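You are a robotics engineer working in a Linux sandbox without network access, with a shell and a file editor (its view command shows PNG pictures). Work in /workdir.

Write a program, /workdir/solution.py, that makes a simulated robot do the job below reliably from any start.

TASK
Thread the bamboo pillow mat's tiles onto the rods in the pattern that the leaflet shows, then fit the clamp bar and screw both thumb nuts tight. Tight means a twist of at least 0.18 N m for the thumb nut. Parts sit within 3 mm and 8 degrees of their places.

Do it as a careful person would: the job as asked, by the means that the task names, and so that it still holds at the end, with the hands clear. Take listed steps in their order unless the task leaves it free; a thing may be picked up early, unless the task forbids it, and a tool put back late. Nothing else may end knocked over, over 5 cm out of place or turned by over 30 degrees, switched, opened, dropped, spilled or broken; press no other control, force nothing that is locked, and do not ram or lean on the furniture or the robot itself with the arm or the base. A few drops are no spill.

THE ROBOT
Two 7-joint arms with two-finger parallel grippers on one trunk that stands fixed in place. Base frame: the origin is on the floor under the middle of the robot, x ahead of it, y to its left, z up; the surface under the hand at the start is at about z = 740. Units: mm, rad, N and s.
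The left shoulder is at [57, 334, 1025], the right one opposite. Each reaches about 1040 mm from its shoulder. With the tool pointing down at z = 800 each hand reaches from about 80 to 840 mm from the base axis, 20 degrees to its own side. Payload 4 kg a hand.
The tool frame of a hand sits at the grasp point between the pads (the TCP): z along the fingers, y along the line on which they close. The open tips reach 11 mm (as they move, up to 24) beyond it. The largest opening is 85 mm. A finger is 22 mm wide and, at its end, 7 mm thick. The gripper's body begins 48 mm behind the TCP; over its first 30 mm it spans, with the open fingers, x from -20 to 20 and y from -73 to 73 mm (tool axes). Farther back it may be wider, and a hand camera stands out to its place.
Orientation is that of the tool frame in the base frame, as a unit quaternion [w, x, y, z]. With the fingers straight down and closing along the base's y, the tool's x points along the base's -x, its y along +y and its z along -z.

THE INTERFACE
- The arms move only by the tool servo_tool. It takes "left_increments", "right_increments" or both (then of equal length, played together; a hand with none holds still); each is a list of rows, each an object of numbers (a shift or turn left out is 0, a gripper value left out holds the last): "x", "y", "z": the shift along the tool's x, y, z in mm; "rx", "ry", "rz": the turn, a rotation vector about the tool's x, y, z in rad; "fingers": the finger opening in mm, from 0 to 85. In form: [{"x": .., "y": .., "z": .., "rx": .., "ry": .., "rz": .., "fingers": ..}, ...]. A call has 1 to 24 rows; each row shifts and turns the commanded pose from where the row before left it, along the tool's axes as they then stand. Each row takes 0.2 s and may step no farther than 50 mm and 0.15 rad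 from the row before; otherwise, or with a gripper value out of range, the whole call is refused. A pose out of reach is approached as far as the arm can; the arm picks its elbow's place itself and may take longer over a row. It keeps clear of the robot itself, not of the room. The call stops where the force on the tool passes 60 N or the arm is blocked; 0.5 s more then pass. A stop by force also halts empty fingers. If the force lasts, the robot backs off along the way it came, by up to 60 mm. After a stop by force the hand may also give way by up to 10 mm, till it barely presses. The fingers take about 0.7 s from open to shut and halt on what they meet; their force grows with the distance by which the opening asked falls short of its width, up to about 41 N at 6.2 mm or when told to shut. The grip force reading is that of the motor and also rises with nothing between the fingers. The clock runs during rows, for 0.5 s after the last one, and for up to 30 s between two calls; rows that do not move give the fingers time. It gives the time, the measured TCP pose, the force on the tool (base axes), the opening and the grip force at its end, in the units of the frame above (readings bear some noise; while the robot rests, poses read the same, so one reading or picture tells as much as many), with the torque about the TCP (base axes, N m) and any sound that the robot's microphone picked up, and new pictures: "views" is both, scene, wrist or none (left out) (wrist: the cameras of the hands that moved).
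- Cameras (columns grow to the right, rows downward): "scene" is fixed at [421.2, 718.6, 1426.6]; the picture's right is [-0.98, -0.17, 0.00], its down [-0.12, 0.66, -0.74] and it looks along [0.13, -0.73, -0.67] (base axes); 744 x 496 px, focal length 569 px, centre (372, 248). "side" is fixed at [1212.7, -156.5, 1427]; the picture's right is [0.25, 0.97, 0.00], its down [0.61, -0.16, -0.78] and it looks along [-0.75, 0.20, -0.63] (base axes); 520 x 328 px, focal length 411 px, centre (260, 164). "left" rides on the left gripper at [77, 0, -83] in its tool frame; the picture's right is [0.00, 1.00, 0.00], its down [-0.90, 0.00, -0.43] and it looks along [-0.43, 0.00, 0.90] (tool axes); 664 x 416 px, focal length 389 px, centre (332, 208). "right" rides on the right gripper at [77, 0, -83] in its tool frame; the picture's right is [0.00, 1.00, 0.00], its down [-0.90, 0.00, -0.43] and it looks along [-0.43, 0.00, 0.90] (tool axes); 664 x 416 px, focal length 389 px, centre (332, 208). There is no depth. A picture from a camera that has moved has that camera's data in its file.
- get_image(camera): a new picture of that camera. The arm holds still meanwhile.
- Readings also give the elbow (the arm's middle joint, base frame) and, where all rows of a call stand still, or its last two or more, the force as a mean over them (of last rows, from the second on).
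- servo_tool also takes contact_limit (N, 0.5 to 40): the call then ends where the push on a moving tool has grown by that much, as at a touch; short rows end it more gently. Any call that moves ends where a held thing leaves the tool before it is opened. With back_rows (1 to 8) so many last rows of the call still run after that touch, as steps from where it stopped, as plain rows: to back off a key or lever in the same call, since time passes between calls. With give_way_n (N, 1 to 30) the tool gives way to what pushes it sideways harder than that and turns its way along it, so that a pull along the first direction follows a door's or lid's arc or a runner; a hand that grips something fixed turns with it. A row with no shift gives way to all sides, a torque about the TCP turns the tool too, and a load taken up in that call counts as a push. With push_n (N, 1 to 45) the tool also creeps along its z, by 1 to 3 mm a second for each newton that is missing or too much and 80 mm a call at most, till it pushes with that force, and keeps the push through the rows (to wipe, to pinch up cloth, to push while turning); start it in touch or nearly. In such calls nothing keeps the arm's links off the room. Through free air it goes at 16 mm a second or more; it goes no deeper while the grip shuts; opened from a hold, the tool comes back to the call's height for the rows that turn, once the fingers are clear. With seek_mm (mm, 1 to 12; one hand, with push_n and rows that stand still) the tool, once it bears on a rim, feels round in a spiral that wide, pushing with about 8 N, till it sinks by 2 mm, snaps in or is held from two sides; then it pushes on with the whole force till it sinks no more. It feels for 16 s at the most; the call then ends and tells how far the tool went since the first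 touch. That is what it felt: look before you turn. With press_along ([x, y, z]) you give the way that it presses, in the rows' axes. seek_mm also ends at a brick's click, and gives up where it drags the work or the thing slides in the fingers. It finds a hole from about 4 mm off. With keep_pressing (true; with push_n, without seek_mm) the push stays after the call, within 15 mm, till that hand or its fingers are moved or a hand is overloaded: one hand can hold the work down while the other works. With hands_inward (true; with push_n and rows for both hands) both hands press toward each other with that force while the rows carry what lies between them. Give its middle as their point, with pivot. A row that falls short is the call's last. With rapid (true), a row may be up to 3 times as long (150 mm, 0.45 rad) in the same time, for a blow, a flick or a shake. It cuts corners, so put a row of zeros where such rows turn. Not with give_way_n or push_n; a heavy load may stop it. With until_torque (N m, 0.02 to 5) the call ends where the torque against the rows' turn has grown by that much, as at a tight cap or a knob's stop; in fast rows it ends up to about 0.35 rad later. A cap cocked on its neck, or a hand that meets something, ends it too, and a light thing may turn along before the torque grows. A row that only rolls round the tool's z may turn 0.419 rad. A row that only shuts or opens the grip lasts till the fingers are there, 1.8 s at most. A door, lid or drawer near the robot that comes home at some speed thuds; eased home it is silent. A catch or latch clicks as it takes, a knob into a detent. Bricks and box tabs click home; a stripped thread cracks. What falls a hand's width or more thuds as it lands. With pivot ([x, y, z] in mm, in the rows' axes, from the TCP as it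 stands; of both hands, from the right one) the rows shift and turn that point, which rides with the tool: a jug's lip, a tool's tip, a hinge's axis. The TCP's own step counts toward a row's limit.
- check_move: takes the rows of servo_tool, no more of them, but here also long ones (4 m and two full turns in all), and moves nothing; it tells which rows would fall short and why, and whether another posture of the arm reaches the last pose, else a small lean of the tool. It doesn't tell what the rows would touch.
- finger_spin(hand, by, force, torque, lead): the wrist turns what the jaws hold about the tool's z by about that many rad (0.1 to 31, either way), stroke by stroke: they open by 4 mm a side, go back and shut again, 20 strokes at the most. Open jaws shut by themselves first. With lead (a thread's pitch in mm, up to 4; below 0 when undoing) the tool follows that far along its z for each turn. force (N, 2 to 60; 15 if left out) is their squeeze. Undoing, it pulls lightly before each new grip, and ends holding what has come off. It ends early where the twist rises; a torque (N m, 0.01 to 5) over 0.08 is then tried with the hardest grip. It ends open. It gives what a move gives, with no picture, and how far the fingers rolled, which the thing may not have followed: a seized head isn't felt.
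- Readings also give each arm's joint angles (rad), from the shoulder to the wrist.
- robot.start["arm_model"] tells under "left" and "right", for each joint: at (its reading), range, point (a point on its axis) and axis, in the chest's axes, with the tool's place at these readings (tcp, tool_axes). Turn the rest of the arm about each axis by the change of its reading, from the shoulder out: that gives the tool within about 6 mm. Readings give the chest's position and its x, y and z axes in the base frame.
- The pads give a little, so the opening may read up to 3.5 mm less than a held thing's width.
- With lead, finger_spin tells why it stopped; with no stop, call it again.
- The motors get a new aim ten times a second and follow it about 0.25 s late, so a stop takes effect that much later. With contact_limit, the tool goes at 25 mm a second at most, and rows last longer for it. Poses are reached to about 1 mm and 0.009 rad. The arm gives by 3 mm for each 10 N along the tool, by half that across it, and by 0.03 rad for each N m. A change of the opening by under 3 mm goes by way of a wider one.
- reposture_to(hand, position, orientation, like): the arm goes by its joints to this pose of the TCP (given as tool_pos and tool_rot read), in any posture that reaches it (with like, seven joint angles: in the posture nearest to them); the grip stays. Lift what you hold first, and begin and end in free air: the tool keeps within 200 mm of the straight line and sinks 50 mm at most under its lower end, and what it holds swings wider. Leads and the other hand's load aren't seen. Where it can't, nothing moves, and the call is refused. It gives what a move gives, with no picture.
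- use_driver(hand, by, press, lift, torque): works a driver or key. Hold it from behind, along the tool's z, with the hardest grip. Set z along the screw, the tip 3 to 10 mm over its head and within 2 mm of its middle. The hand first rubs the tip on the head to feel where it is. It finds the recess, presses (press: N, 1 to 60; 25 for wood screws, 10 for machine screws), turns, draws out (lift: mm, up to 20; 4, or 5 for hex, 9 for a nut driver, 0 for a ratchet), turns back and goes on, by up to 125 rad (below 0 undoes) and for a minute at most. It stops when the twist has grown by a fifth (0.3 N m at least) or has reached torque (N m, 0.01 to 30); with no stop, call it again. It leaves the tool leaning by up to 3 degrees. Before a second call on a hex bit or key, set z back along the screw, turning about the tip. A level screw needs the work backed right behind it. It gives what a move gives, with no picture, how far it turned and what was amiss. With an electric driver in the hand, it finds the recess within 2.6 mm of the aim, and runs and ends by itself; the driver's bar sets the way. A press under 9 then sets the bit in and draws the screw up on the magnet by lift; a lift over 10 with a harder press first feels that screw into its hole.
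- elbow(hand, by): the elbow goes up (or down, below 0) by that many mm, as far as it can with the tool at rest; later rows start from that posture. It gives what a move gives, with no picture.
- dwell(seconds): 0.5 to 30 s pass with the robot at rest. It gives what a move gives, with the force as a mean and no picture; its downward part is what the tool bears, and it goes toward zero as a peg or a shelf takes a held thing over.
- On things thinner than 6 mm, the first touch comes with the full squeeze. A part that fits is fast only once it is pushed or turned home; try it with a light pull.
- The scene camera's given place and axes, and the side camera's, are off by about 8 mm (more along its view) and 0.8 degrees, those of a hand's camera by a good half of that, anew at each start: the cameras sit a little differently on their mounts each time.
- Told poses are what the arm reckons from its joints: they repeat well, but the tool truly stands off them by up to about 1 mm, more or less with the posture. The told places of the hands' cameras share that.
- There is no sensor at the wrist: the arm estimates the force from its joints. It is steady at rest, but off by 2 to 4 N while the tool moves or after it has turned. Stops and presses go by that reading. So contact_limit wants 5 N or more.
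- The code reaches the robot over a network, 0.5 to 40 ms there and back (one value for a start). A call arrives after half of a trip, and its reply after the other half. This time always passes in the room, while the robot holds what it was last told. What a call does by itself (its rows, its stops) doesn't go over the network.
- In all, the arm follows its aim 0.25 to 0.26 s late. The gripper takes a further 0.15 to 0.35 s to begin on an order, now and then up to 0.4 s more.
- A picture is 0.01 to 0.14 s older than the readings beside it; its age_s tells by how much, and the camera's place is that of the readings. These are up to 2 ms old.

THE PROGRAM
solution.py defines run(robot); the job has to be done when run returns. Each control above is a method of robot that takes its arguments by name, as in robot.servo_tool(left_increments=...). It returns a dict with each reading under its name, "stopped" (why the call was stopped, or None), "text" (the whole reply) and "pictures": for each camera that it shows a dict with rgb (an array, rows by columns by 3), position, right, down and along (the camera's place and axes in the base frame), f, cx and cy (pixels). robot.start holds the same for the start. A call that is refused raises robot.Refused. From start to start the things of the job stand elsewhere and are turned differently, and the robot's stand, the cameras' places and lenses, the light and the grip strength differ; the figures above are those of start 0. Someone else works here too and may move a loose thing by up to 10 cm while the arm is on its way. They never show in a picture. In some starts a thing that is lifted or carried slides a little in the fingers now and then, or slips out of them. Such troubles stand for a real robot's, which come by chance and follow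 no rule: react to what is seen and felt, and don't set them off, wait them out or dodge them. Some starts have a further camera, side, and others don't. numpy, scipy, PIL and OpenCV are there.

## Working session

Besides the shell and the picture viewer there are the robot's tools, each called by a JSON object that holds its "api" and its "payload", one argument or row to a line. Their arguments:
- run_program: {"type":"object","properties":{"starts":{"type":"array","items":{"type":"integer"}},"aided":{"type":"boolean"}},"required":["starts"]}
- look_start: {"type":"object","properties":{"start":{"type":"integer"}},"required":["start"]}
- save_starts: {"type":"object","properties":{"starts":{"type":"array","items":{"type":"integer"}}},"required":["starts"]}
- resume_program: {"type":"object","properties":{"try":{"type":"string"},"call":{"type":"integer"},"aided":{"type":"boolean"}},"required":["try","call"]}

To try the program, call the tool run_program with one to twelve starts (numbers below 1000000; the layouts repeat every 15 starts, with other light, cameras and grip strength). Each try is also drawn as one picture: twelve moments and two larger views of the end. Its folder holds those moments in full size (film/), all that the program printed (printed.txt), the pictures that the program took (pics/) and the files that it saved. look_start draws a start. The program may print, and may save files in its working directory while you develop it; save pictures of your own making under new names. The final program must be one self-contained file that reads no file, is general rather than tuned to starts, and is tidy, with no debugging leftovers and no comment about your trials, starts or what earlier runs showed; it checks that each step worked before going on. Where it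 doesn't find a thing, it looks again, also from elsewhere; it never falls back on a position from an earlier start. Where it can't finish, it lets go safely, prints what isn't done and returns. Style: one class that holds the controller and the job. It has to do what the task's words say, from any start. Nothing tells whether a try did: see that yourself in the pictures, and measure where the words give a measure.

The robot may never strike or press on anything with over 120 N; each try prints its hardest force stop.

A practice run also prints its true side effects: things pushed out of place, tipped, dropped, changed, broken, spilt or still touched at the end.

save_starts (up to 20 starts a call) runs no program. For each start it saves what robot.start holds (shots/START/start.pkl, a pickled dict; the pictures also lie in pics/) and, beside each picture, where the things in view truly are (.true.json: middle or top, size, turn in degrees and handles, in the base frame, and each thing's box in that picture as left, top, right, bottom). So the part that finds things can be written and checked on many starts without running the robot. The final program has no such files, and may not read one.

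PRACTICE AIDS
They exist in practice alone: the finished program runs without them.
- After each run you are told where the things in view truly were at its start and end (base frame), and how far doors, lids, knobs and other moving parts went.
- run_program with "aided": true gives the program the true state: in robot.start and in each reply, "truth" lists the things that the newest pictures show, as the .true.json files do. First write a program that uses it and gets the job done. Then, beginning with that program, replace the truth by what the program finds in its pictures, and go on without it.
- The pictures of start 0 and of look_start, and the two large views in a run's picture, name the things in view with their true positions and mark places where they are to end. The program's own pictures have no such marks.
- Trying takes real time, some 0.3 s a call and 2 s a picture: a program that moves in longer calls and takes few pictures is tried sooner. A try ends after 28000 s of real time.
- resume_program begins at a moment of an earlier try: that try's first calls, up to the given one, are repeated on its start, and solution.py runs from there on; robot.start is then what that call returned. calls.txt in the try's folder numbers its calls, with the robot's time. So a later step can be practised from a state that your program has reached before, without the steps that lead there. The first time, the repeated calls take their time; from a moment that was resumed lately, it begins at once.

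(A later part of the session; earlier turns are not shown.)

```bash
cd /workdir && wc -l dev/p1_vision.py dev/p2_job.py dev/p3_dev.py && cat dev/p1_vision.py
```

```text
  636 dev/p1_vision.py
  801 dev/p2_job.py
  170 dev/p3_dev.py
 1607 total
"""Builds the bamboo pillow mat: four rows of tiles, the clamp bar and two thumb nuts.

Lengths are in mm and angles in rad; a pose is a 4 x 4 matrix. The block's frame has its origin
on the table under the middle rod, with x along the rods and away from the red mark. A part's
frame has its origin in the middle of its underside, with x along its length and z along its holes.
"""
from itertools import product
from types import SimpleNamespace as Record

import cv2
import numpy as np
from numpy.linalg import inv, norm
from scipy.ndimage import map_coordinates
from scipy.spatial.transform import Rotation

PI = np.pi
X, Y, UP = np.eye(3)
TABLE = 740.0

# The leaflet's pattern: rows from the bottom up, each from the red mark on.
PATTERN = (("light", "dark", "light", "green"),
           ("green", "dark", "dark", "light"),
           ("light", "dark", "light", "green"),
           ("green", "light", "light", "dark"))

PITCH = 26.0
RODS = PITCH * np.arange(-3, 4)
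ROD_TOPS = np.array([160.0, 148, 148, 148, 148, 148, 160])
ROD_RADIUS = 2.3
BASE = 16.0
BEVEL = 2.1
BLOCK = np.array([[-110.1, -37.45, 0], [108.9, 37.45, BASE]])
MARK = np.array([[-102.1, -33.2, BASE + 0.3], [-71.6, -16.9, BASE + 0.3]])

# Size, places of the holes, their radius, the radius of the upright corners, the height of a
# narrow hub that the part stands on, and colour.
PARTS = {
    "light": Record(size=(49.5, 12.9, 30), holes=(-13, 13), bore=3.1, corner=3.0, hub=0.0, colour="yellow"),
    "dark": Record(size=(49.5, 12.9, 30), holes=(-13, 13), bore=3.1, corner=3.0, hub=0.0, colour="brown"),
    "green": Record(size=(23.5, 12.9, 30), holes=(0,), bore=3.1, corner=3.0, hub=0.0, colour="green"),
    "bar": Record(size=(188, 16, 12), holes=tuple(RODS), bore=3.1, corner=0.0, hub=0.0, colour="blue"),
    "nut": Record(size=(26.2, 26.2, 14), holes=(0,), bore=2.4, corner=13.1, hub=4.0, colour="yellow"),
}

# Hue range in degrees and least saturation, both taken against the table's colour.
COLOURS = {"green": (-145, -90, 0.16), "yellow": (-90, -49, 0.22), "brown": (-49, 12, 0.11),
           "red": (-14, 20, 0.5), "blue": (105, 170, 0.12)}

# The leaflet's board, and the plan of the block printed on it, along and up the board.
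BOARD = np.array([[-211.0, 0], [211, 304]])
BOARD_LEAN = 0.506
PLAN = np.array([[-196.0, 16.9], [-10.4, 79.4]])
PLAN_MARK = (-29.6, 27.2)
PLAN_NUT = (-37.4, 48.1)

UPPER_ARM, FOREARM, HAND = 421.0, 314.0, 309.4


# ---------------------------------------------------------------- geometry

def frame(at=(0, 0, 0), rotation=(0, 0, 0)):
    pose = np.eye(4)
    pose[:3, :3] = cv2.Rodrigues(np.array(rotation, float))[0]
    pose[:3, 3] = at
    return pose


def place_of(pose):
    return pose[:3, 3]


def rotation_of(pose):
    return Rotation.from_matrix(pose[:3, :3]).as_rotvec()


def yaw_of(pose):
    return np.arctan2(pose[1, 0], pose[0, 0])


def heading_of(tool):
    """The side of the tool that its camera is on, whatever its tilt."""
    return np.arctan2(tool[0, 1], -tool[1, 1])


def standing(at, yaw):
    return frame((at[0], at[1], TABLE), yaw * UP)


def pointing_down(at, heading, tilt=0.0):
    """A tool pose; a tilt above zero swings the fingers toward the camera's side."""
    return frame(at, heading * UP) @ frame(rotation=PI * X) @ frame(rotation=tilt * Y)


def placed(pose, points):
    return np.asarray(points, float) @ pose[:3, :3].T + pose[:3, 3]


def shifted(pose, by, rotation=(0, 0, 0)):
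    """A pose moved along the base's axes and turned about its own origin."""
    moved = frame(rotation=rotation) @ pose
    moved[:3, 3] = place_of(pose) + by
    return moved


def apart(a, b):
    return norm(place_of(a) - place_of(b))


def between(a, b, step, turn=0.14):
    """Even steps from one pose to another, without the first."""
    shift, rotation = place_of(b) - place_of(a), rotation_of(b @ inv(a))
    count = int(np.ceil(max(norm(shift) / step, norm(rotation) / turn) - 1e-6))
    return [shifted(a, shift * k / count, rotation * k / count) for k in range(1, count + 1)]


def unit(v):
    return v / np.maximum(norm(v, axis=-1, keepdims=True), 1e-9)


def wrap(angle, period=2 * PI):
    return (angle + period / 2) % period - period / 2


def circle(count):
    angles = (np.arange(count) + 0.5) * 2 * PI / count
    return np.c_[np.cos(angles), np.sin(angles), np.zeros(count)]


def grid(low, high, step=np.inf):
    """Points that fill a box; with no step, its corners."""
    axes = [np.linspace(a, b, 1 if a == b else 2 + int((b - a) // step)) for a, b in zip(low, high)]
    return np.stack(np.meshgrid(*axes), -1).reshape(-1, len(axes))


def bounds(kind):
    length, width, height = PARTS[kind].size
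    return np.array([[-length / 2, -width / 2, 0], [length / 2, width / 2, height]])


def overlap(a, b):
    inner_a, inner_b = (bounds(part.kind) + [[3], [-3]] for part in (a, b))
    points = placed(inv(b.pose) @ a.pose, grid(*inner_a, 5))
    return ((points > inner_b[0]) & (points < inner_b[1])).all(1).any()


def distinct(parts):
    """Of parts that would fill the same space, the one that comes first."""
    kept = []
    for part in parts:
        twins = [other for other in kept if apart(part.pose, other.pose) < 130 and overlap(part, other)]
        for twin in twins:
            twin.misses = max(twin.misses, part.misses)
        kept += [] if twins else [part]
    return kept


def body(kind):
    """Points whose convex hull is the part."""
    part, normals = PARTS[kind], circle(24)
    ring = np.sign(normals) * (bounds(kind)[1] - part.corner) + part.corner * normals
    return np.r_[ring + part.hub * UP, ring + part.size[2] * UP]


def rests(kind):
    """The poses of a part that has fallen onto its side or its end, about its middle on the table."""
    length, width, height = PARTS[kind].size
    poses = [frame((0, height / 2, width / 2), PI / 2 * X), frame((-height / 2, 0, length / 2), PI / 2 * Y)]
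    return poses if kind in PATTERN[0] else poses[:1]


def on_board(points):
    u, v = np.asarray(points, float).reshape(-1, 2).T
    return np.c_[v * np.sin(BOARD_LEAN), u, v * np.cos(BOARD_LEAN)]


def leaflet_shape():
    """Points on the leaflet's board, on the props behind it and on its foot."""
    board = on_board(grid(*BOARD, 16))
    props = [board[abs(board[:, 1]) < 140] * [1, 1, share] for share in (0.25, 0.5, 0.75)]
    return np.vstack([board, *props, grid((0, BOARD[0, 0], 2), (190, BOARD[1, 0], 2), 16)])


def hidden(eye, points, boxes):
    """Which of the points lie behind one of the boxes."""
    reached = (boxes - eye) / (points - eye + 1e-9)[:, None, None]
    enter, leave = reached.min(2).max(2), reached.max(2).min(2)
    return (enter < np.minimum(leave, 1)).any(1)


# ---------------------------------------------------------------- the hand and the arm

def fingertip(opening):
    """How far the fingers reach beyond the TCP."""
    return 24 - 13 * (max(opening - 10, 0) / 75) ** 2


def finger_boxes(opening):
    inner, tip = opening / 2, fingertip(opening)
    one = np.array([[[-11, inner, tip - 38], [11, inner + 8, tip]],
                    [[-9, inner, tip - 38], [9, inner + 16, tip - 12]],
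                    [[-20, inner, -48], [20, inner + 30, tip - 38]]])
    return np.r_[one, np.sort(one * [1, -1, 1], axis=1)]


def hand_boxes(opening):
    """Boxes in the tool's frame that hold the fingers, the gripper's body, camera and wrist."""
    half = max(68, opening / 2 + 31)
    return np.r_[finger_boxes(opening), [
        [[-20, -half, -100], [20, half, -48]],
        [[-46, -28, -330], [46, 28, -78]], [[-28, -46, -330], [28, 46, -78]],
        [[-38, -38, -330], [38, 38, -78]], [[-62, -18, -120], [-38, 18, -70]],
        [[40, -22, -130], [112, 22, -78]], [[40, -48, -175], [98, 48, -135]]]]


def lowest(tool, opening):
    return (place_of(tool)[2] + (hand_boxes(opening) * tool[2, :3]).min(1).sum(1)).min()


def clearance(tool, boxes, points):
    """The least distance from the boxes, which ride on the tool, to the points."""
    local = placed(inv(tool), points)
    local = local[((local > boxes[:, 0].min(0) - 30) & (local < boxes[:, 1].max(0) + 30)).all(1), None]
    outside = np.maximum(np.maximum(boxes[:, 0] - local, local - boxes[:, 1]), 0)
    return np.sqrt((outside ** 2).sum(-1).min(initial=30 ** 2))


def posture(arm, tool):
    """The arm's stretch, the lean of its upper arm and its wrist's bend and roll, with the elbow up."""
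    reach = placed(tool, -HAND * UP) - arm.shoulder
    stretch, ahead = norm(reach), unit(reach)
    left = unit(np.cross(UP, ahead))
    raised = unit(np.cross(ahead, left) + 0.2 * arm.side * left)
    cosine = np.clip((stretch ** 2 + FOREARM ** 2 - UPPER_ARM ** 2) / (2 * stretch * FOREARM), -1, 1)
    forearm = cosine * ahead - np.sqrt(1 - cosine ** 2) * raised
    hinge = unit(np.cross(forearm, tool[:3, 2]))
    bend = np.arccos(np.clip(forearm @ tool[:3, 2], -1, 1))
    roll = np.arctan2(-hinge @ tool[:3, 0], -hinge @ tool[:3, 1])
    lean = (reach - FOREARM * forearm) @ np.cross(left, UP) / UPPER_ARM
    return Record(stretch=stretch, lean=lean, bend=bend, roll=roll, folded=hinge @ left < -0.1)


def too_far(arm, tool):
    state = posture(arm, tool)
    return state.stretch > 718 or state.bend > 1.95


def too_near(arm, tool):
    state = posture(arm, tool)
    return state.stretch < 280 or state.lean < 0.2


def within_reach(arm, tool):
    state = posture(arm, tool)
    return not (too_far(arm, tool) or too_near(arm, tool) or state.folded or state.bend < 0.3)


# ---------------------------------------------------------------- pictures

def chroma(rgb):
    logs = np.log(cv2.GaussianBlur(rgb.astype(np.float32), (0, 0), 0.8) + 6)
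    return logs[..., [0, 2]] - logs[..., 1:2]


def told_camera(picture):
    u, _, vt = np.linalg.svd(np.array([picture["right"], picture["down"], picture["along"]]).T)
    pose = frame(picture["position"])
    pose[:3, :3] = u @ vt
    return pose


def make_view(picture, mount, table_colour):
    """A picture with its camera's true pose, its colour masks and what is clear to see."""
    rgb = picture["rgb"].astype(np.float32)
    relative = chroma(rgb) - table_colour
    hue, saturation = np.degrees(np.arctan2(relative[..., 1], relative[..., 0])), norm(relative, axis=2)
    masks = {name: (hue >= low) & (hue < high) & (saturation > least)
             for name, (low, high, least) in COLOURS.items()}
    return Record(pose=told_camera(picture) @ mount, f=picture["f"], rgb=rgb, masks=masks,
                  centre=np.array([picture["cx"], picture["cy"]]) - 0.5, clear=np.ones(hue.shape, bool))


def project(view, points):
    local = (points - place_of(view.pose)) @ view.pose[:3, :3]
    return local[..., :2] / np.maximum(local[..., 2:], 1.0) * view.f + view.centre


def at_height(view, pixel, z):
    ray = view.pose[:3, :3] @ np.append((pixel - view.centre) / view.f, 1)
    return place_of(view.pose) + ray * (z - view.pose[2, 3]) / min(ray[2], -1e-3)


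def pixels_per_mm(view, point):
    return view.f / max((point - place_of(view.pose)) @ view.pose[:3, 2], 1.0)


def sample(image, pixels):
    return map_coordinates(image, [pixels[..., 1], pixels[..., 0]], order=1, mode="nearest")


def in_sight(view, pixels, border=2):
    height, width = view.clear.shape
    u, v = np.round(pixels).astype(int).T
    inside = (u >= border) & (u < width - border) & (v >= border) & (v < height - border)
    return inside & view.clear[v.clip(0, height - 1), u.clip(0, width - 1)]


def silhouette(view, points):
    return cv2.convexHull(project(view, points).clip(-3000, 3000).astype(np.float32))[:, 0]


def without(view, bodies, margin=3):
    """The view with the silhouettes of some convex bodies left out."""
    clear = view.clear.astype(np.uint8)
    for points in bodies:
        polygon = np.round(silhouette(view, points)).astype(np.int32)
        cv2.fillConvexPoly(clear, polygon, 0)
        cv2.polylines(clear, [polygon], True, 0, 2 * margin)
    return Record(**{**vars(view), "clear": clear > 0})


def cover(view, points, mask, rim=4.0):
    """How a convex body's silhouette lies on a mask.

    Gives the share of it that is in sight, the share of that on the mask, and the share of a
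    rim around it that is on the mask too.
    """
    hull = silhouette(view, points)
    rim = int(np.clip(rim * pixels_per_mm(view, points.mean(0)), 2, 14))
    low = np.maximum(hull.min(0).astype(int) - rim - 1, 0)
    high = np.minimum(hull.max(0).astype(int) + rim + 2, mask.shape[::-1])
    if (high - low).min() < 3:
        return 0.0, 0.0, 0.0
    window = np.s_[low[1]:high[1], low[0]:high[0]]
    labels = np.zeros(mask[window].shape, np.uint8)
    polygon = np.round((hull - low) * 16).astype(np.int32)
    cv2.polylines(labels, [polygon], True, 1, 2 * rim, shift=4)
    cv2.fillConvexPoly(labels, polygon, 2, shift=4)
    labels[~view.clear[window]] = 0
    inside, around = mask[window][labels == 2], mask[window][labels == 1]
    if not len(inside) or not len(around):
        return 0.0, 0.0, 0.0
    return min(len(inside) / max(cv2.contourArea(hull), 1), 1.0), inside.mean(), around.mean()


def likeness(view, points, mask, least_seen=0.7):
    seen, inside, around = cover(view, points, mask)
    return inside - around if seen >= least_seen else -1.0


def blobs(mask, least):
    _, _, stats, centres = cv2.connectedComponentsWithStats(mask.astype(np.uint8))
    return [(centre, stat) for centre, stat in zip(centres[1:], stats[1:]) if stat[4] >= least]


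# ---------------------------------------------------------------- fitting edges

def edge(points, face_a, face_b, radius=0.0, coloured=True):
    """Rows of a point, the normals of the two faces that meet there and the rounding between.

    The last column tells whether the thing's own colour lies inside the edge.
    """
    return np.c_[np.hstack(np.broadcast_arrays(points, face_a, face_b)), [[radius, coloured]] * len(points)]


def marking(points, face, across):
    """An edge within one face, such as a hole's rim."""
    return edge(points, face, face + 0.01 * across, coloured=False)


def line(start, end, step):
    count = int(norm(np.subtract(end, start)) // step)
    return np.linspace(start, end, 2 * count + 1)[1::2]


def box_edges(low, high, radius, step, axes=(0, 1, 2)):
    rows = []
    for axis, sign_a, sign_b in product(axes, (-1, 1), (-1, 1)):
        along, a, b = np.roll(np.eye(3), -axis, 0) * [[1], [sign_a], [sign_b]]
        half = (high - low) / 2 - radius
        centre = (low + high) / 2 + (a + b) * half
        rows.append(edge(line(centre - along * half, centre + along * half, step), a, b, radius))
    return np.vstack(rows)


def part_model(kind):
    part, (low, high) = PARTS[kind], bounds(kind)
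    core, height = (high - part.corner) * [1, 1, 0], high[2] * UP
    rims = box_edges(low, high, 0.0, 2.0 if high[0] < 50 else 4.0, (0, 1))
    rows = [rims[(abs(rims[:, :2]) < core[:2]).any(1)]]
    for sx, sy in product((-1, 1), (-1, 1)):
        foot = core * [sx, sy, 0]
        rows.append(edge(line(foot + part.hub * UP, foot + height, 2.5), sx * X, sy * Y, part.corner))
    for level, face in ((height, UP), (part.hub * UP, -UP)):
        rows += [marking(hole * X + level + part.bore * circle(12), face, circle(12)) for hole in part.holes]
        if part.corner:
            normals = circle(4 * max(int(part.corner * 0.7), 2))
            rows.append(edge(np.sign(normals) * core + part.corner * normals + level, face, normals))
    return Record(edges=np.vstack(rows), colour=part.colour)


def block_model(eye, boxes, rods=True):
    """The edges of the block, its mark and its rods that the boxes on it do not hide from the eye."""
    rows = [box_edges(*BLOCK, BEVEL, 4.0)]
    corners = grid(*MARK)[[0, 1, 3, 2, 0]]
    rows += [marking(line(a, b, 3.0), UP, unit(np.cross(b - a, UP))) for a, b in zip(corners, corners[1:])]
    for (rod, top), sx, sy in product(zip(RODS, ROD_TOPS) if rods else (), (-1, 1), (-1, 1)):
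        points = line((rod, 0, BASE + 2), (rod, 0, top - 4), 6.0)
        rows.append(edge(points, sx * X, sy * Y, ROD_RADIUS, coloured=False))
    edges = np.vstack(rows)
    grown = np.reshape(boxes, (-1, 2, 3)) + [[-2.5], [2.5]]
    return Record(edges=edges[~hidden(eye, edges[:, :3], grown)], colour="blue")


def match_edges(view, model, pose, reach):
    """Looks across each edge that should show for the strongest change nearby.

    On the outline, a change counts for more where the thing's colour ends.
    """
    edges = model.edges
    to_eye = placed(inv(pose), place_of(view.pose)) - edges[:, :3]
    front_a, front_b = (edges[:, 3:6] * to_eye).sum(1) > 0, (edges[:, 6:9] * to_eye).sum(1) > 0
    shown = np.where(edges[:, 9] > 0, front_a != front_b, front_a | front_b)
    points, a, b, radius, coloured = np.split(edges[shown], [3, 6, 9, 10], axis=1)
    bounding = coloured * (front_a != front_b)[shown, None]
    outward = unit(np.cross(np.cross(a, b), to_eye[shown]))
    outward *= np.sign((outward * (a + b)).sum(1, keepdims=True))
    points = points + radius * outward
    pixels = project(view, placed(pose, points))
    tangents = unit(project(view, placed(pose, points + unit(np.cross(a, b)))) - pixels)
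    normals = tangents[:, ::-1] * [-1, 1]
    normals[((project(view, placed(pose, points + outward)) - pixels) * normals).sum(1) < 0] *= -1
    seen = in_sight(view, pixels - 2 * normals, 3) & in_sight(view, pixels + 2 * normals, 3)
    points, pixels, tangents, normals = points[seen], pixels[seen], tangents[seen], normals[seen]

    offsets = np.arange(-reach - 2.5, reach + 2.51, 0.25)
    probes = (pixels[:, None, None] + offsets[:, None, None] * normals[:, None, None]
              + np.array([[-1.3], [0], [1.3]]) * tangents[:, None, None])
    profiles = np.stack([sample(view.rgb[..., k], probes).mean(2) for k in range(3)], -1)
    change, offsets = norm(profiles[:, 12:-6] - profiles[:, 6:-12], axis=2), offsets[10:-10]
    before, here, after = change[:, :-2], change[:, 1:-1], change[:, 2:]
    peaks = np.where((here >= before) & (here >= after), here, 0)
    colour = sample(view.masks[model.colour].astype(np.float32), probes).mean(2)
    favour = 0.06 + bounding[seen] * (colour[:, :-20] - colour[:, 20:]).clip(0)
    best = np.arange(len(points)), (peaks * favour * np.exp(-(offsets / reach) ** 2)).argmax(1)
    bump = 0.125 * (before - after)[best] / np.minimum((before - 2 * here + after)[best], -1e-9)
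    found = pixels + (offsets[best[1]] + bump.clip(-0.25, 0.25))[:, None] * normals
    return Record(points=points, pixels=found, normals=normals, weights=np.clip((peaks[best] - 4) / 10, 0, 1))


def misfit(view, matches, pose, about):
    """The matches' errors in pixels, and their change with a shift and turn in the frame 'about'."""
    points = placed(pose, matches.points)
    local = placed(inv(view.pose), points)
    errors = ((project(view, points) - matches.pixels) * matches.normals).sum(1)
    slopes = np.c_[matches.normals, -(matches.normals * local[:, :2]).sum(1) / local[:, 2]]
    slopes = (slopes * view.f / local[:, 2:]) @ view.pose[:3, :3].T @ about[:3, :3]
    return errors, np.c_[slopes, np.cross(placed(inv(about), points), slopes)]


def twist(vector):
    return frame(vector[:3], vector[3:])


def agreement(view, matches, pose):
    """The share of a model's edges in sight that the picture bears out."""
    agree = (abs(misfit(view, matches, pose, pose)[0]) < 0.9) & (matches.weights > 0.2)
    return agree.sum() / max(len(agree), 25)


def fit(view, model, guess, spread, reaches=(6, 4, 3, 2, 2)):
    """Moves a model onto its edges in the picture; spread tells how far it may be from the guess."""
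    change, stiffness = np.zeros(6), np.diag(0.5 / np.square(spread))
    for reach in reaches:
        matches = match_edges(view, model, guess @ twist(change), reach)
        for scale in (reach / 2, reach / 3, reach / 4):
            pose = guess @ twist(change)
            errors, slopes = misfit(view, matches, pose, pose)
            weighted = slopes.T * matches.weights / (1 + (errors / scale) ** 2)
            change -= np.linalg.solve(weighted @ slopes + stiffness, weighted @ errors + stiffness @ change)
    pose = guess @ twist(change)
    return Record(pose=pose, matches=matches, score=agreement(view, matches, pose))


def calibrate(views, cameras, block):
    """Fits the bare block and the two cameras' mounts to several views at once.

    Gives the block's pose, a correction for each mount and how well each view agrees.
    """
    spread = np.r_[[30, 30, 0.01, 1e-5, 1e-5, 0.1], np.tile([4, 4, 8, 0.01, 0.01, 0.01], 2),
                   np.tile([0.5, 0.5, 0.5, 0.001, 0.001, 0.001], len(views))]
    values, stiffness = np.zeros(len(spread)), np.diag(0.5 / spread ** 2)
    mounts = [6 * (1 + camera) + np.arange(6) for camera in cameras]
    wobbles = [6 * (3 + k) + np.arange(6) for k in range(len(views))]

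    def corrected():
        return block @ twist(values[:6]), [
            Record(**{**vars(view), "pose": view.pose @ twist(values[mount] + values[wobble])})
            for view, mount, wobble in zip(views, mounts, wobbles)]

    for reach, rods in ((16, False), (12, False), (8, False), (6, False), (6, True), (5, True), (4, True),
                        (3, True), (3, True), (2, True), (2, True)):
        pose, moved = corrected()
        matched = [match_edges(view, block_model(place_of(view.pose), [], rods), pose, reach) for view in moved]
        for scale in (reach / 2, reach / 3, reach / 4):
            pose, moved = corrected()
            normal, pull = stiffness.copy(), stiffness @ values
            for view, matches, mount, wobble in zip(moved, matched, mounts, wobbles):
                errors, by_block = misfit(view, matches, pose, pose)
                by_camera = -misfit(view, matches, pose, view.pose)[1]
                slopes, columns = np.c_[by_block, by_camera, by_camera], np.r_[:6, mount, wobble]
                weighted = slopes.T * matches.weights / (1 + (errors / scale) ** 2) * (2 / reach) ** 3
                normal[np.ix_(columns, columns)] += weighted @ slopes
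                pull[columns] += weighted @ errors
            values -= np.linalg.solve(normal, pull)
    pose, moved = corrected()
    scores = [agreement(view, matches, pose) * (len(matches.points) > 80) for view, matches in zip(moved, matched)]
    return pose, (twist(values[6:12]), twist(values[12:18])), np.array(scores)


MODELS = {kind: part_model(kind) for kind in PARTS}
LEAFLET = leaflet_shape()
ON_TABLE = np.array([[5, 5, 1.0], [0.004, 0.004, 0.2]])


# ---------------------------------------------------------------- finding things

def find_holes(view):
    """Small dark spots, as the pixel of their middle and the colour around them."""
    scale = pixels_per_mm(view, at_height(view, np.array([view.centre[0], 60]), TABLE + 30))
    size = 2 * int(min(4.2 * scale, 20) + 1.5) + 1
    kernel = cv2.getStructuringElement(cv2.MORPH_ELLIPSE, (size, size))
    shade = np.log(cv2.GaussianBlur(view.rgb.mean(2), (0, 0), 0.7) + 5)
    depth = cv2.morphologyEx(shade, cv2.MORPH_BLACKHAT, kernel)
    spots = (depth > 0.28) & (depth > 0.5 * cv2.dilate(depth, kernel))
    holes = []
    for centre, (_, _, width, height, area) in blobs(spots & view.clear, 4):
        pixels = project(view, at_height(view, centre, TABLE + 20) + 4.8 * circle(16))
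        expected = cv2.contourArea(pixels.astype(np.float32)) * (3 / 4.8) ** 2
        if not (0.25 < area / max(expected, 1) < 2.2 and area > 0.45 * width * height):
            continue
        if in_sight(view, pixels, 0).all():
            u, v = np.round(pixels).astype(int).T
            holes += [(centre, name) for name, mask in view.masks.items() if mask[v, u].mean() > 0.4]
    return holes


def confirm(view, kind, guess, reaches=(4, 3, 2)):
    """A part on the table near the guess, if both its edges and its colour are there."""
    found = fit(view, MODELS[kind], guess, (ON_TABLE @ abs(guess[:3, :3])).ravel(), reaches)
    points = placed(found.pose, body(kind))
    seen, inside, around = cover(view, points, view.masks[PARTS[kind].colour])
    if seen < 0.5 or found.score < 0.5 or inside - around < 0.3:
        return None
    return Record(kind=kind, pose=found.pose, score=found.score * seen + inside - around, misses=0)


def find_parts(view):
    """The loose parts that stand on the table with their holes up."""
    holes = find_holes(view)
    found = []
    for kind, part in PARTS.items():
        mask, shape = view.masks[part.colour], body(kind)
        spots = [at_height(view, pixel, TABLE + part.size[2]) for pixel, colour in holes if colour == part.colour]
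        if len(part.holes) == 1:
            yaws = np.arange(0, PI, PI / 30) if kind == "green" else [0.0]
            guesses = [max((standing(spot, yaw) for yaw in yaws),
                           key=lambda pose: likeness(view, placed(pose, shape), mask)) for spot in spots]
        else:
            span = part.holes[-1] - part.holes[0]
            guesses = [standing((a + b) / 2, np.arctan2(*(b - a)[1::-1])) for i, a in enumerate(spots)
                       for b in spots[:i] if abs(norm(b - a) - span) < 2 + 0.05 * span]
        for guess in guesses:
            if likeness(view, placed(guess, shape), mask) > (0.55 if kind == "nut" else 0.3):
                found.append(confirm(view, kind, guess))
    return distinct(sorted((part for part in found if part and part.score > 1.42), key=lambda part: -part.score))


def find_held(view, kind, tool, held):
    """A part in the fingers. It counts as slid only where that fits the picture clearly better."""
    model, pose, across = MODELS[kind], tool @ held, abs(held[1, :3])
    found = fit(view, model, pose, np.r_[0.3 + 0.3 * across, 0.002 + 0.002 * across], (5, 3, 2, 2))
    best = found.score + 0.05
    if found.score < 0.8:
        pad = tool @ frame((0, 0, 17))
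        for x, drop, tilt in product((0, -5, 5), (-3, 3, 7, 11), (0, -0.2, 0.2, -0.45, 0.45)):
            guess = shifted(pad @ frame((x, 0, 0), tilt * Y) @ inv(pad) @ pose, -drop * UP)
            slid = fit(view, model, guess, np.r_[1.5 - across, 0.003 + 0.015 * across], (8, 5, 3, 2))
            aside, down = np.split(place_of(slid.pose) - place_of(pose), [2])
            turn = norm(rotation_of(slid.pose @ inv(pose)))
            worth = slid.score - 0.25 * turn - 0.018 * norm(aside) - 0.003 * abs(down[0])
            if worth > best:
                found, best = slid, worth
    return found


def find_fallen(view, kind):
    """Parts of a kind that lie on the table on their side or their end."""
    mask, shape = view.masks[PARTS[kind].colour] & view.clear, body(kind)
    found = []
    for pixel, stat in blobs(cv2.morphologyEx(mask.astype(np.uint8), cv2.MORPH_OPEN, np.ones((3, 3))), 60):
        area = stat[4] / pixels_per_mm(view, at_height(view, pixel, TABLE)) ** 2
        if not 0.2 < area / np.prod(sorted(PARTS[kind].size)[1:]) < 2:
            continue
        guesses = []
        for rest in rests(kind):
            spot = at_height(view, pixel, TABLE + rest[2, 3])
            guesses += [standing(spot, yaw) @ rest for yaw in np.arange(0, PI, PI / 30)]
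        guesses.sort(key=lambda pose: -likeness(view, placed(pose, shape), mask))
        parts = filter(None, [confirm(view, kind, guess, (6, 4, 3, 2)) for guess in guesses[:3]])
        found += sorted((part for part in parts if part.score > 1.42), key=lambda part: -part.score)[:1]
    return found


def find_marked(view):
    """Sightings of the block and of the leaflet, which both show the red mark on blue."""
    found = []
    blue = view.masks["blue"] | view.masks["red"]
    shapes = {"block": (grid(*BLOCK), MARK.mean(0)), "leaflet": (on_board(grid(*PLAN)), on_board(PLAN_MARK)[0])}
    for pixel, stat in blobs(view.masks["red"] & view.clear, 40):
        if not 200 < stat[4] / pixels_per_mm(view, at_height(view, pixel, TABLE + BASE)) ** 2 < 800:
            continue
        guesses = []
        for name, (shape, mark) in shapes.items():
            spot = at_height(view, pixel, TABLE + mark[2])
            yaws = np.arange(0, 2 * PI, PI / 24)
            for _ in range(3):
                poses = [standing(spot, yaw) @ frame(-mark * [1, 1, 0]) for yaw in yaws]
                scores = [likeness(view, placed(pose, shape), blue, 0.45) for pose in poses]
                yaws = yaws[np.argmax(scores)] + (yaws[1] - yaws[0]) * np.linspace(-1, 1, 9)
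            pose = poses[np.argmax(scores)]
            seen = cover(view, placed(pose, shape), blue)[0]
            guesses.append(Record(kind=name, pose=pose, score=max(scores) * seen))
        block, leaflet = guesses
        printed_nut = placed(leaflet.pose, on_board(10 * circle(8)[:, :2] + PLAN_NUT))
        found.append(leaflet if cover(view, printed_nut, view.masks["yellow"])[1] > 0.4 else block)
    return [thing for thing in found if thing.score > 0.4]
```

```bash
cd /workdir && sed -n 1,420p dev/p2_job.py
```

```text
# ---------------------------------------------------------------- grips and places

SAFE = TABLE + ROD_TOPS.max() + 20
HOVER = 50.0
PLAY = 10.0
TILTS = (0, 0.2, -0.2, 0.35, -0.35, 0.5, -0.55, 0.65, 0.8, 0.95)
CAMERA = np.array([77.0, 0, -83])
HOME_JOINTS = [-0.2, 0.5, -0.7, 1.45, 0.3, 1.4, 2.5]
LEAD, NUT_START = 0.8, 153.0
TWIST_WANTED, TWIST_LEAST = 0.36, 0.26


class Stuck(Exception):
    """The job cannot go on."""


def make_slots():
    """The places of all parts on the block, in the order of the work."""
    slots = []
    for row, kinds in enumerate(PATTERN):
        spans = np.array([len(PARTS[kind].holes) for kind in kinds])
        middles = RODS[0] + PITCH * (np.cumsum(spans) - (spans + 1) / 2)
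        for k in np.argsort(spans, kind="stable"):
            slots.append(Record(kind=kinds[k], x=middles[k], z=BASE + row * PARTS[kinds[k]].size[2],
                                name=f"tile {k + 1} of row {row + 1}"))
    top = slots[-1].z + PARTS["light"].size[2]
    slots.append(Record(kind="bar", x=0.0, z=top, name="the clamp bar"))
    for x, name in ((RODS[0], "the thumb nut by the red mark"), (RODS[-1], "the other thumb nut")):
        slots.append(Record(kind="nut", x=x, z=top + PARTS["bar"].size[2], name=name))
    for slot in slots:
        slot.done = False
    return slots


def upright(pose):
    return pose[2, 2] > 0.9


def grips(part):
    """Ways to take a part as it lies: the tool's pose, its tilt and the width between the pads."""
    size = np.array(PARTS[part.kind].size)
    corners = placed(part.pose, grid(*bounds(part.kind)))
    if part.kind == "nut" and upright(part.pose):
        sides = [(heading, size[0]) for heading in np.arange(6) * PI / 6]
    else:
        sides = [(np.arctan2(axis[0], -axis[1]), width) for axis, width in zip(part.pose[:3, :3].T, size)
                 if abs(axis[2]) < 0.3 and width < 60]
    height = np.ptp(corners[:, 2])
    for (heading, width), back, tilt in product(sides, (0, PI), TILTS):
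        corner = 0.0 if height > 20 else -6 * np.clip(tilt / 0.3, -1, 1)
        level = max(height - (14 if height > 20 else 10), 2.5 + (11 - abs(corner)) * abs(np.sin(tilt)))
        anchor = np.append(corners[:, :2].mean(0), corners[:, 2].min() + level)
        tool = pointing_down(anchor, heading + back, tilt) @ frame((-corner, 0, -fingertip(width)))
        yield Record(part=part, tool=tool, tilt=tilt, width=width, held=inv(tool) @ part.pose)


def as_row(step):
    return dict(zip(("x", "y", "z", "rx", "ry", "rz"), map(float, np.r_[place_of(step), rotation_of(step)])))


def sweep(start, goal, turning):
    """Even steps between two tool poses, with the heading turned by the given angle."""
    shift = place_of(goal) - place_of(start)
    lean = rotation_of(frame(rotation=-turning * UP) @ goal @ inv(start))
    count = int(max(norm(shift) / 42, np.hypot(turning, norm(lean)) / 0.135)) + 1
    return [shifted(shifted(start, share * shift, share * lean), 0, share * turning * UP)
            for share in np.linspace(0, 1, count + 1)]


def in_range(arm, tool):
    """The pose, moved toward the shoulder or away from it as far as the arm asks."""
    outward = unit((placed(tool, -HAND * UP) - arm.shoulder) * [1, 1, 0])
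    for _ in range(80):
        way = int(too_near(arm, tool)) - int(too_far(arm, tool))
        if not way:
            break
        tool = shifted(tool, 4 * way * outward)
    return tool


def headroom(tool, opening, load):
    """How far the hand and its load are above the height at which they pass over the rods."""
    low = lowest(tool, opening)
    if load:
        low = min(low, placed(tool @ load.held, grid(*bounds(load.kind)))[:, 2].min())
    return low - SAFE


def column(arm, tool, opening, load=None):
    """The way from a pose up to the height of travel."""
    rise = max(-headroom(tool, opening, load), 0)
    heights = np.linspace(0, rise, 1 + int(np.ceil(rise / 28)))
    return [tool] + [in_range(arm, shifted(tool, height * UP)) for height in heights[1:]]


def room(tool, opening, load, points):
    """The least distance of the hand and its load from the points."""
    gap = clearance(tool, hand_boxes(opening), points)
    return min(gap, clearance(tool @ load.held, bounds(load.kind)[None], points)) if load else gap


def grip_room(arm, grip, points):
    """How much room the hand has as it takes a part, or sets it down, and lifts it."""
    opening, load = grip.width + PLAY, Record(kind=grip.part.kind, held=grip.held)
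    own = placed(grip.tool @ grip.held, body(load.kind))
    if lowest(grip.tool, grip.width) < TABLE + 0.5 or clearance(grip.tool, hand_boxes(opening), own) < 2:
        return 0.0
    way = column(arm, grip.tool, opening, load)
    return min([room(way[0], opening, None, points)] + [room(tool, opening, load, points) for tool in way[1:]])


def reachable(arm, tool):
    return within_reach(arm, tool) and within_reach(arm, shifted(tool, HOVER * UP))


def over(arm, slot, held, turned, height):
    """The tool's pose that has a held part's underside at a height over its place."""
    return arm.block @ frame((slot.x, 0, height), turned * UP) @ inv(held)


class MatBuilder:
    """Finds the parts with the hand cameras and builds the mat, one arm at a time."""

    def __init__(self, robot):
        self.robot = robot
        self.readings = robot.start
        self.arms = [self.make_arm("left", 1), self.make_arm("right", -1)]
        self.active = None
        self.slots = make_slots()
        self.block = self.leaflet = None
        self.parts = []

    def make_arm(self, name, side):
        start = self.robot.start
        joints = start["arm_model"][name]["point"]
        shoulder = np.append(joints[0][:2], joints[1][2]) @ np.array(start["chest axes"]) + start["chest position"]
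        arm = Record(name=name, side=side, shoulder=shoulder, mount=np.eye(4), table_colour=None, block=None,
                     opening=85.0, load=None, parked=False)
        arm.aim = self.measured(arm)
        return arm

    # ------------------------------------------------------------ moving

    def reading(self, arm, name):
        return self.readings[f"{arm.name}_{name}"]

    def measured(self, arm):
        w, x, y, z = self.reading(arm, "tool_rot")
        return frame(self.reading(arm, "tool_pos"), Rotation.from_quat([x, y, z, w]).as_rotvec())

    def servo(self, arm, rows, aim, **options):
        """Plays rows and tells if the hand got to the aim; the next rows count from where it is."""
        self.readings = self.robot.servo_tool(**{f"{arm.name}_increments": rows}, **options)
        pose = self.measured(arm)
        turn = rotation_of(pose @ inv(aim))
        arrived = not self.readings["stopped"] and apart(pose, aim) < 7 and norm(turn) < 0.03
        arm.aim = shifted(pose, 0, -0.7 * turn) if arrived else pose
        return arrived

    def play(self, arm, poses, step=48.0, turn=0.145, opening=None, **options):
        """Moves through the poses; tells whether the hand got to the last."""
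        poses = list(poses)
        while poses:
            path = [arm.aim]
            while poses and len(path) < 24:
                steps = between(path[-1], poses[0], step, turn)
                if len(path) + len(steps) <= 24:
                    poses.pop(0)
                path += steps[:24 - len(path)]
            rows = [as_row(inv(a) @ b) for a, b in zip(path, path[1:])] + [{}]
            if opening is not None:
                rows[0]["fingers"] = arm.opening = float(opening)
                opening = None
            if not self.servo(arm, rows, path[-1], **options):
                return False
        return True

    def feel(self, arm, poses, step=5.0, limit=8):
        """Moves slowly and stops at a touch."""
        return self.play(arm, poses, step, contact_limit=limit)

    def fingers(self, arm, opening):
        self.servo(arm, [{"fingers": float(opening)}], arm.aim)
        arm.opening = max(self.reading(arm, "width"), opening)

    def holding(self, arm):
        """Whether the hand still has its load; a load that is gone is forgotten."""
        if arm.load and not -5 < self.reading(arm, "width") - arm.load.width < 2.5:
            arm.load = None
        return arm.load is not None

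    def crossing(self, arm, start, goal):
        """The way at the height of travel; it keeps off the leaflet and the end of the wrist's roll."""
        angles = self.reading(arm, "joint angles")
        turning = wrap(heading_of(goal) - heading_of(start))
        rolls = [posture(arm, pose).roll + PI * (angles[5] < 0) for pose in sweep(start, goal, turning)]
        roll = np.unwrap([arm.side * angles[6]] + rolls)[-1]
        if abs(roll) > PI + 0.1:
            turning += 2 * PI * np.sign(roll)
        for limit in (np.inf, 750, 680, 610, 540):
            a, b = (shifted(pose, min(limit - pose[0, 3], 0) * X) for pose in (start, goal))
            way = [in_range(arm, shifted(pose, max(-headroom(pose, arm.opening, arm.load), 0) * UP))
                   for pose in sweep(a, b, turning)]
            if all(room(pose, arm.opening, arm.load, self.leaflet_points()) > 20 for pose in way):
                break
        return way

    def travel(self, arm, goal, opening=None):
        """Goes up, across and down to a pose, the other arm out of the way; tells if it got there."""
        for other in self.arms:
            if other is not arm and not other.parked:
                self.park(other)
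        self.active, arm.parked = arm, False
        return self.go(arm, goal, opening)

    def go(self, arm, goal, opening=None):
        loaded = self.holding(arm)
        for attempt in range(3):
            if attempt == 2 or self.reading(arm, "joint angles")[1] < 0:
                self.unwind(arm)
            rise = column(arm, arm.aim, arm.opening, arm.load)
            fall = column(arm, goal, arm.opening if opening is None else opening, arm.load)[::-1]
            way = self.crossing(arm, rise[-1], fall[0]) + fall[:1]
            if opening is None:
                arrived = self.play(arm, rise + way)
            else:
                arrived = self.play(arm, rise[1:]) and self.play(arm, way, opening=opening)
            if arrived:
                return self.feel(arm, fall[1:], 45, limit=10)
            if loaded and not self.holding(arm):
                break
        return False

    def unwind(self, arm):
        """Takes an arm that has twisted itself up to a plain posture with the elbow up."""
        top = column(arm, arm.aim, arm.opening, arm.load)[-1]
        self.play(arm, [top, in_range(arm, shifted(top, 80 * UP + min(600 - top[0, 3], 0) * X))])
        try:
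            self.readings = self.robot.reposture_to(hand=arm.name, position=[490, 280 * arm.side, 1060],
                                                    orientation=[0, 0, 1, 0], like=HOME_JOINTS)
        except self.robot.Refused:
            return
        arm.aim = self.measured(arm)

    def park(self, arm):
        arm.parked = self.go(arm, pointing_down((410, 540 * arm.side, 1040), PI + 0.9 * arm.side))

    # ------------------------------------------------------------ what stands in the way

    def leaflet_points(self):
        return np.empty((0, 3)) if self.leaflet is None else placed(self.leaflet, LEAFLET)

    def rod_points(self):
        return placed(self.block, np.vstack([grid((x, 0, BASE), (x, 0, top), 4) for x, top in zip(RODS, ROD_TOPS)]))

    def fixtures(self):
        """The block, the parts on it and the leaflet, as convex bodies."""
        bodies = [placed(self.block, grid(*BLOCK))]
        bodies += [placed(self.block @ frame((slot.x, 0, slot.z)), grid(*bounds(slot.kind)))
                   for slot in self.slots if slot.done]
        return bodies + ([] if self.leaflet is None else [placed(self.leaflet, on_board(grid(*BOARD)))])

    def obstacles(self, but=None):
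        mat = grid((RODS[0] - 12, -6.5, BASE), (RODS[-1] + 12, 6.5, ROD_TOPS.min()), 8)
        loose = [placed(part.pose, grid(*bounds(part.kind), 6)) for part in self.parts if part is not but]
        return np.vstack([placed(self.block, np.r_[grid(*BLOCK, 9), mat]), self.rod_points(),
                          self.leaflet_points(), *loose])

    # ------------------------------------------------------------ looking

    def shoot(self, arm):
        picture = self.robot.get_image(camera=arm.name)["pictures"][arm.name]
        return Record(arm=arm, picture=picture, tool=self.measured(arm), width=self.reading(arm, "width"))

    def view_of(self, shot):
        view = make_view(shot.picture, shot.arm.mount, shot.arm.table_colour)
        view.whole = Record(**vars(view))
        return without(view, [placed(shot.tool, grid(*box)) for box in finger_boxes(shot.width)])

    def look(self, arm):
        return self.view_of(self.shoot(arm))

    def shoot_at(self, arm, target, swing=0.0, distance=400):
        """A picture of a place on the table, from the arm's side of it or swung round from there."""
        target = np.append(target[:2], TABLE)
        back = unit((arm.shoulder - target) * [1, 1, 0])
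        straight = pointing_down(target, np.arctan2(back[1], back[0]) + arm.side * swing)
        for lean, extra in product((0, 0.15, -0.15, 0.3, -0.3, 0.45, -0.45, 0.6), (0, 50)):
            sight = CAMERA + (distance + extra) * unit(np.array([-0.33, 0, 1]))
            tool = shifted(straight, 0, lean * np.cross(UP, back)) @ frame(-sight)
            if (within_reach(arm, tool) and headroom(tool, arm.opening, arm.load) >= 0
                    and room(tool, arm.opening, arm.load, self.leaflet_points()) > 25):
                opening = None if arm.load or arm.opening < 1 else 0
                return self.shoot(arm) if self.travel(arm, tool, opening) else None
        return None

    def mat_views(self, arm):
        """Views of the mat: from both its sides near where the hand is, then from farther off."""
        start = column(arm, arm.aim, arm.opening, arm.load)[-1]
        sides = sorted((1, -1), key=lambda side: side * arm.block[:3, 1] @ (place_of(start) - arm.shoulder))
        for side in sides:
            tool = in_range(arm, shifted(start, side * 120 * arm.block[:3, 1]))
            if room(tool, arm.opening, arm.load, self.leaflet_points()) > 20 and self.travel(arm, tool):
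                yield self.look(arm)
        for swing in (0.5, 1.9, -1.4):
            shot = self.shoot_at(arm, place_of(self.block), swing, 420)
            if shot:
                yield self.view_of(shot)

    def nearer_arm(self, point):
        return min(self.arms, key=lambda arm: norm(arm.shoulder[:2] - point[:2]) - 80 * (arm is self.active))

    def fit_block(self, view, guess, spread, reaches):
        """The block's pose, true at the height of the rods' tips, if the view bears it out."""
        boxes = [bounds(slot.kind) + (slot.x, 0, slot.z) for slot in self.slots if slot.done]
        found = fit(view, block_model(placed(inv(guess), place_of(view.pose)), boxes), guess, spread, reaches)
        if found.score < 0.6 or len(found.matches.points) < 30:
            return None
        return standing(placed(found.pose, ROD_TOPS.min() * UP), yaw_of(found.pose))

    def set_block(self, pose):
        self.block = standing(place_of(pose), yaw_of(pose))
        for arm in self.arms:
            arm.block = self.block

    def calibrate_cameras(self, shots):
        """Works out how the cameras sit on their mounts; gives the names of those that saw the block."""
        for arm in self.arms:
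            arm.mount = np.eye(4)
        marks = [thing for shot in shots for thing in find_marked(self.view_of(shot)) if thing.kind == "block"]
        if not marks:
            return []
        block = max(marks[-4:], key=lambda thing: thing.score).pose
        for least in (0.5, 0.6):
            cameras = [int(shot.arm is self.arms[1]) for shot in shots]
            block, mounts, scores = calibrate([self.view_of(shot) for shot in shots], cameras, block)
            shots = [shot for shot, score in zip(shots, scores) if score > least]
            if not shots:
                return []
        self.set_block(block)
        for arm, mount in zip(self.arms, mounts):
            arm.mount = mount
        return [shot.arm.name for shot in shots]

    def note_leaflet(self, views):
        sightings = [thing for view in views for thing in find_marked(view) if thing.kind == "leaflet"]
        if sightings:
            self.leaflet = max(sightings, key=lambda thing: thing.score).pose

    def missing(self):
        """The kinds of which fewer loose parts are known than are still needed."""
        wanted = [slot.kind for slot in self.slots if not slot.done]
        kinds = [part.kind for part in self.parts] + [arm.load.kind for arm in self.arms if arm.load]
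        return [kind for kind in PARTS if kinds.count(kind) < wanted.count(kind)]

    def note(self, view, fallen=()):
        """Brings the list of loose parts up to date with what a view shows."""
        view = without(view, self.fixtures())
        known = []
        for part in self.parts:
            seen, inside, _ = cover(view, placed(part.pose, body(part.kind)), view.masks[PARTS[part.kind].colour])
            if seen < 0.95 or inside > 0.05:
                known.append((part.score, part))
        known += [(part.score + 0.3, part) for part in find_parts(view)]
        view = without(view, [placed(part.pose, body(part.kind)) for _, part in known])
        known += [(part.score, part) for kind in fallen for part in find_fallen(view, kind)]
        self.parts = distinct(part for _, part in sorted(known, key=lambda entry: -entry[0]))

    def search(self, found, near):
        """Looks over the table, from near a place outward and then from other sides, till found() holds."""
        places = sorted(grid((340, -440), (860, 440), 190), key=lambda place: norm(place - near[:2]))
        for swing, place in product((0.5, 1.9, -1.4), [near[:2]] + places):
            if found():
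                break
            shot = self.shoot_at(self.nearer_arm(place), place, swing, 340)
            if shot:
                view = self.view_of(shot)
                if self.leaflet is None:
                    self.note_leaflet([view])
                self.note(view, self.missing())
        return found()

    def survey(self):
        """Finds the block, the leaflet and the parts, and calibrates both hand cameras."""
        shots = []
        for swing, aside in ((0.5, 210), (1.6, 60), (-1.2, 380)):
            for arm, x in product(self.arms, (400, 620, 830)):
                shots.append(self.shoot_at(arm, np.array([x, aside * arm.side]), swing))
            shots = [shot for shot in shots if shot]
            for arm in self.arms:
                colours = [chroma(shot.picture["rgb"][:250:2, ::2]) for shot in shots if shot.arm is arm]
                arm.table_colour = np.median(np.reshape(colours, (-1, 2)), 0)
            if self.calibrate_cameras(shots):
                break
        else:
            raise Stuck("the block with the rods is nowhere to be seen")
        self.note_leaflet(map(self.view_of, shots))
        seen = []
        for swings in ((0.3, 1.7, 3.1, 4.5), (1.0, 2.4, -0.5, -1.1)):
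            for arm, swing in product(self.arms[::-1], swings):
                if seen.count(arm.name) < 3:
                    shots.append(self.shoot_at(arm, place_of(self.block), swing, 340))
            shots = [shot for shot in shots if shot]
            seen = self.calibrate_cameras(shots)
        views = [self.view_of(shot) for shot in shots]
        self.note_leaflet(views)
        for view in views:
            self.note(view)

    def measure_load(self, arm, view):
        """Finds how the part sits in the fingers, also if it has slid."""
        tool = self.measured(arm)
        found = find_held(view.whole, arm.load.kind, tool, arm.load.held)
        if found.score > 0.4:
            arm.load.held = inv(tool) @ found.pose
        return found.score > 0.4

    def measure_block(self, arm, view):
```

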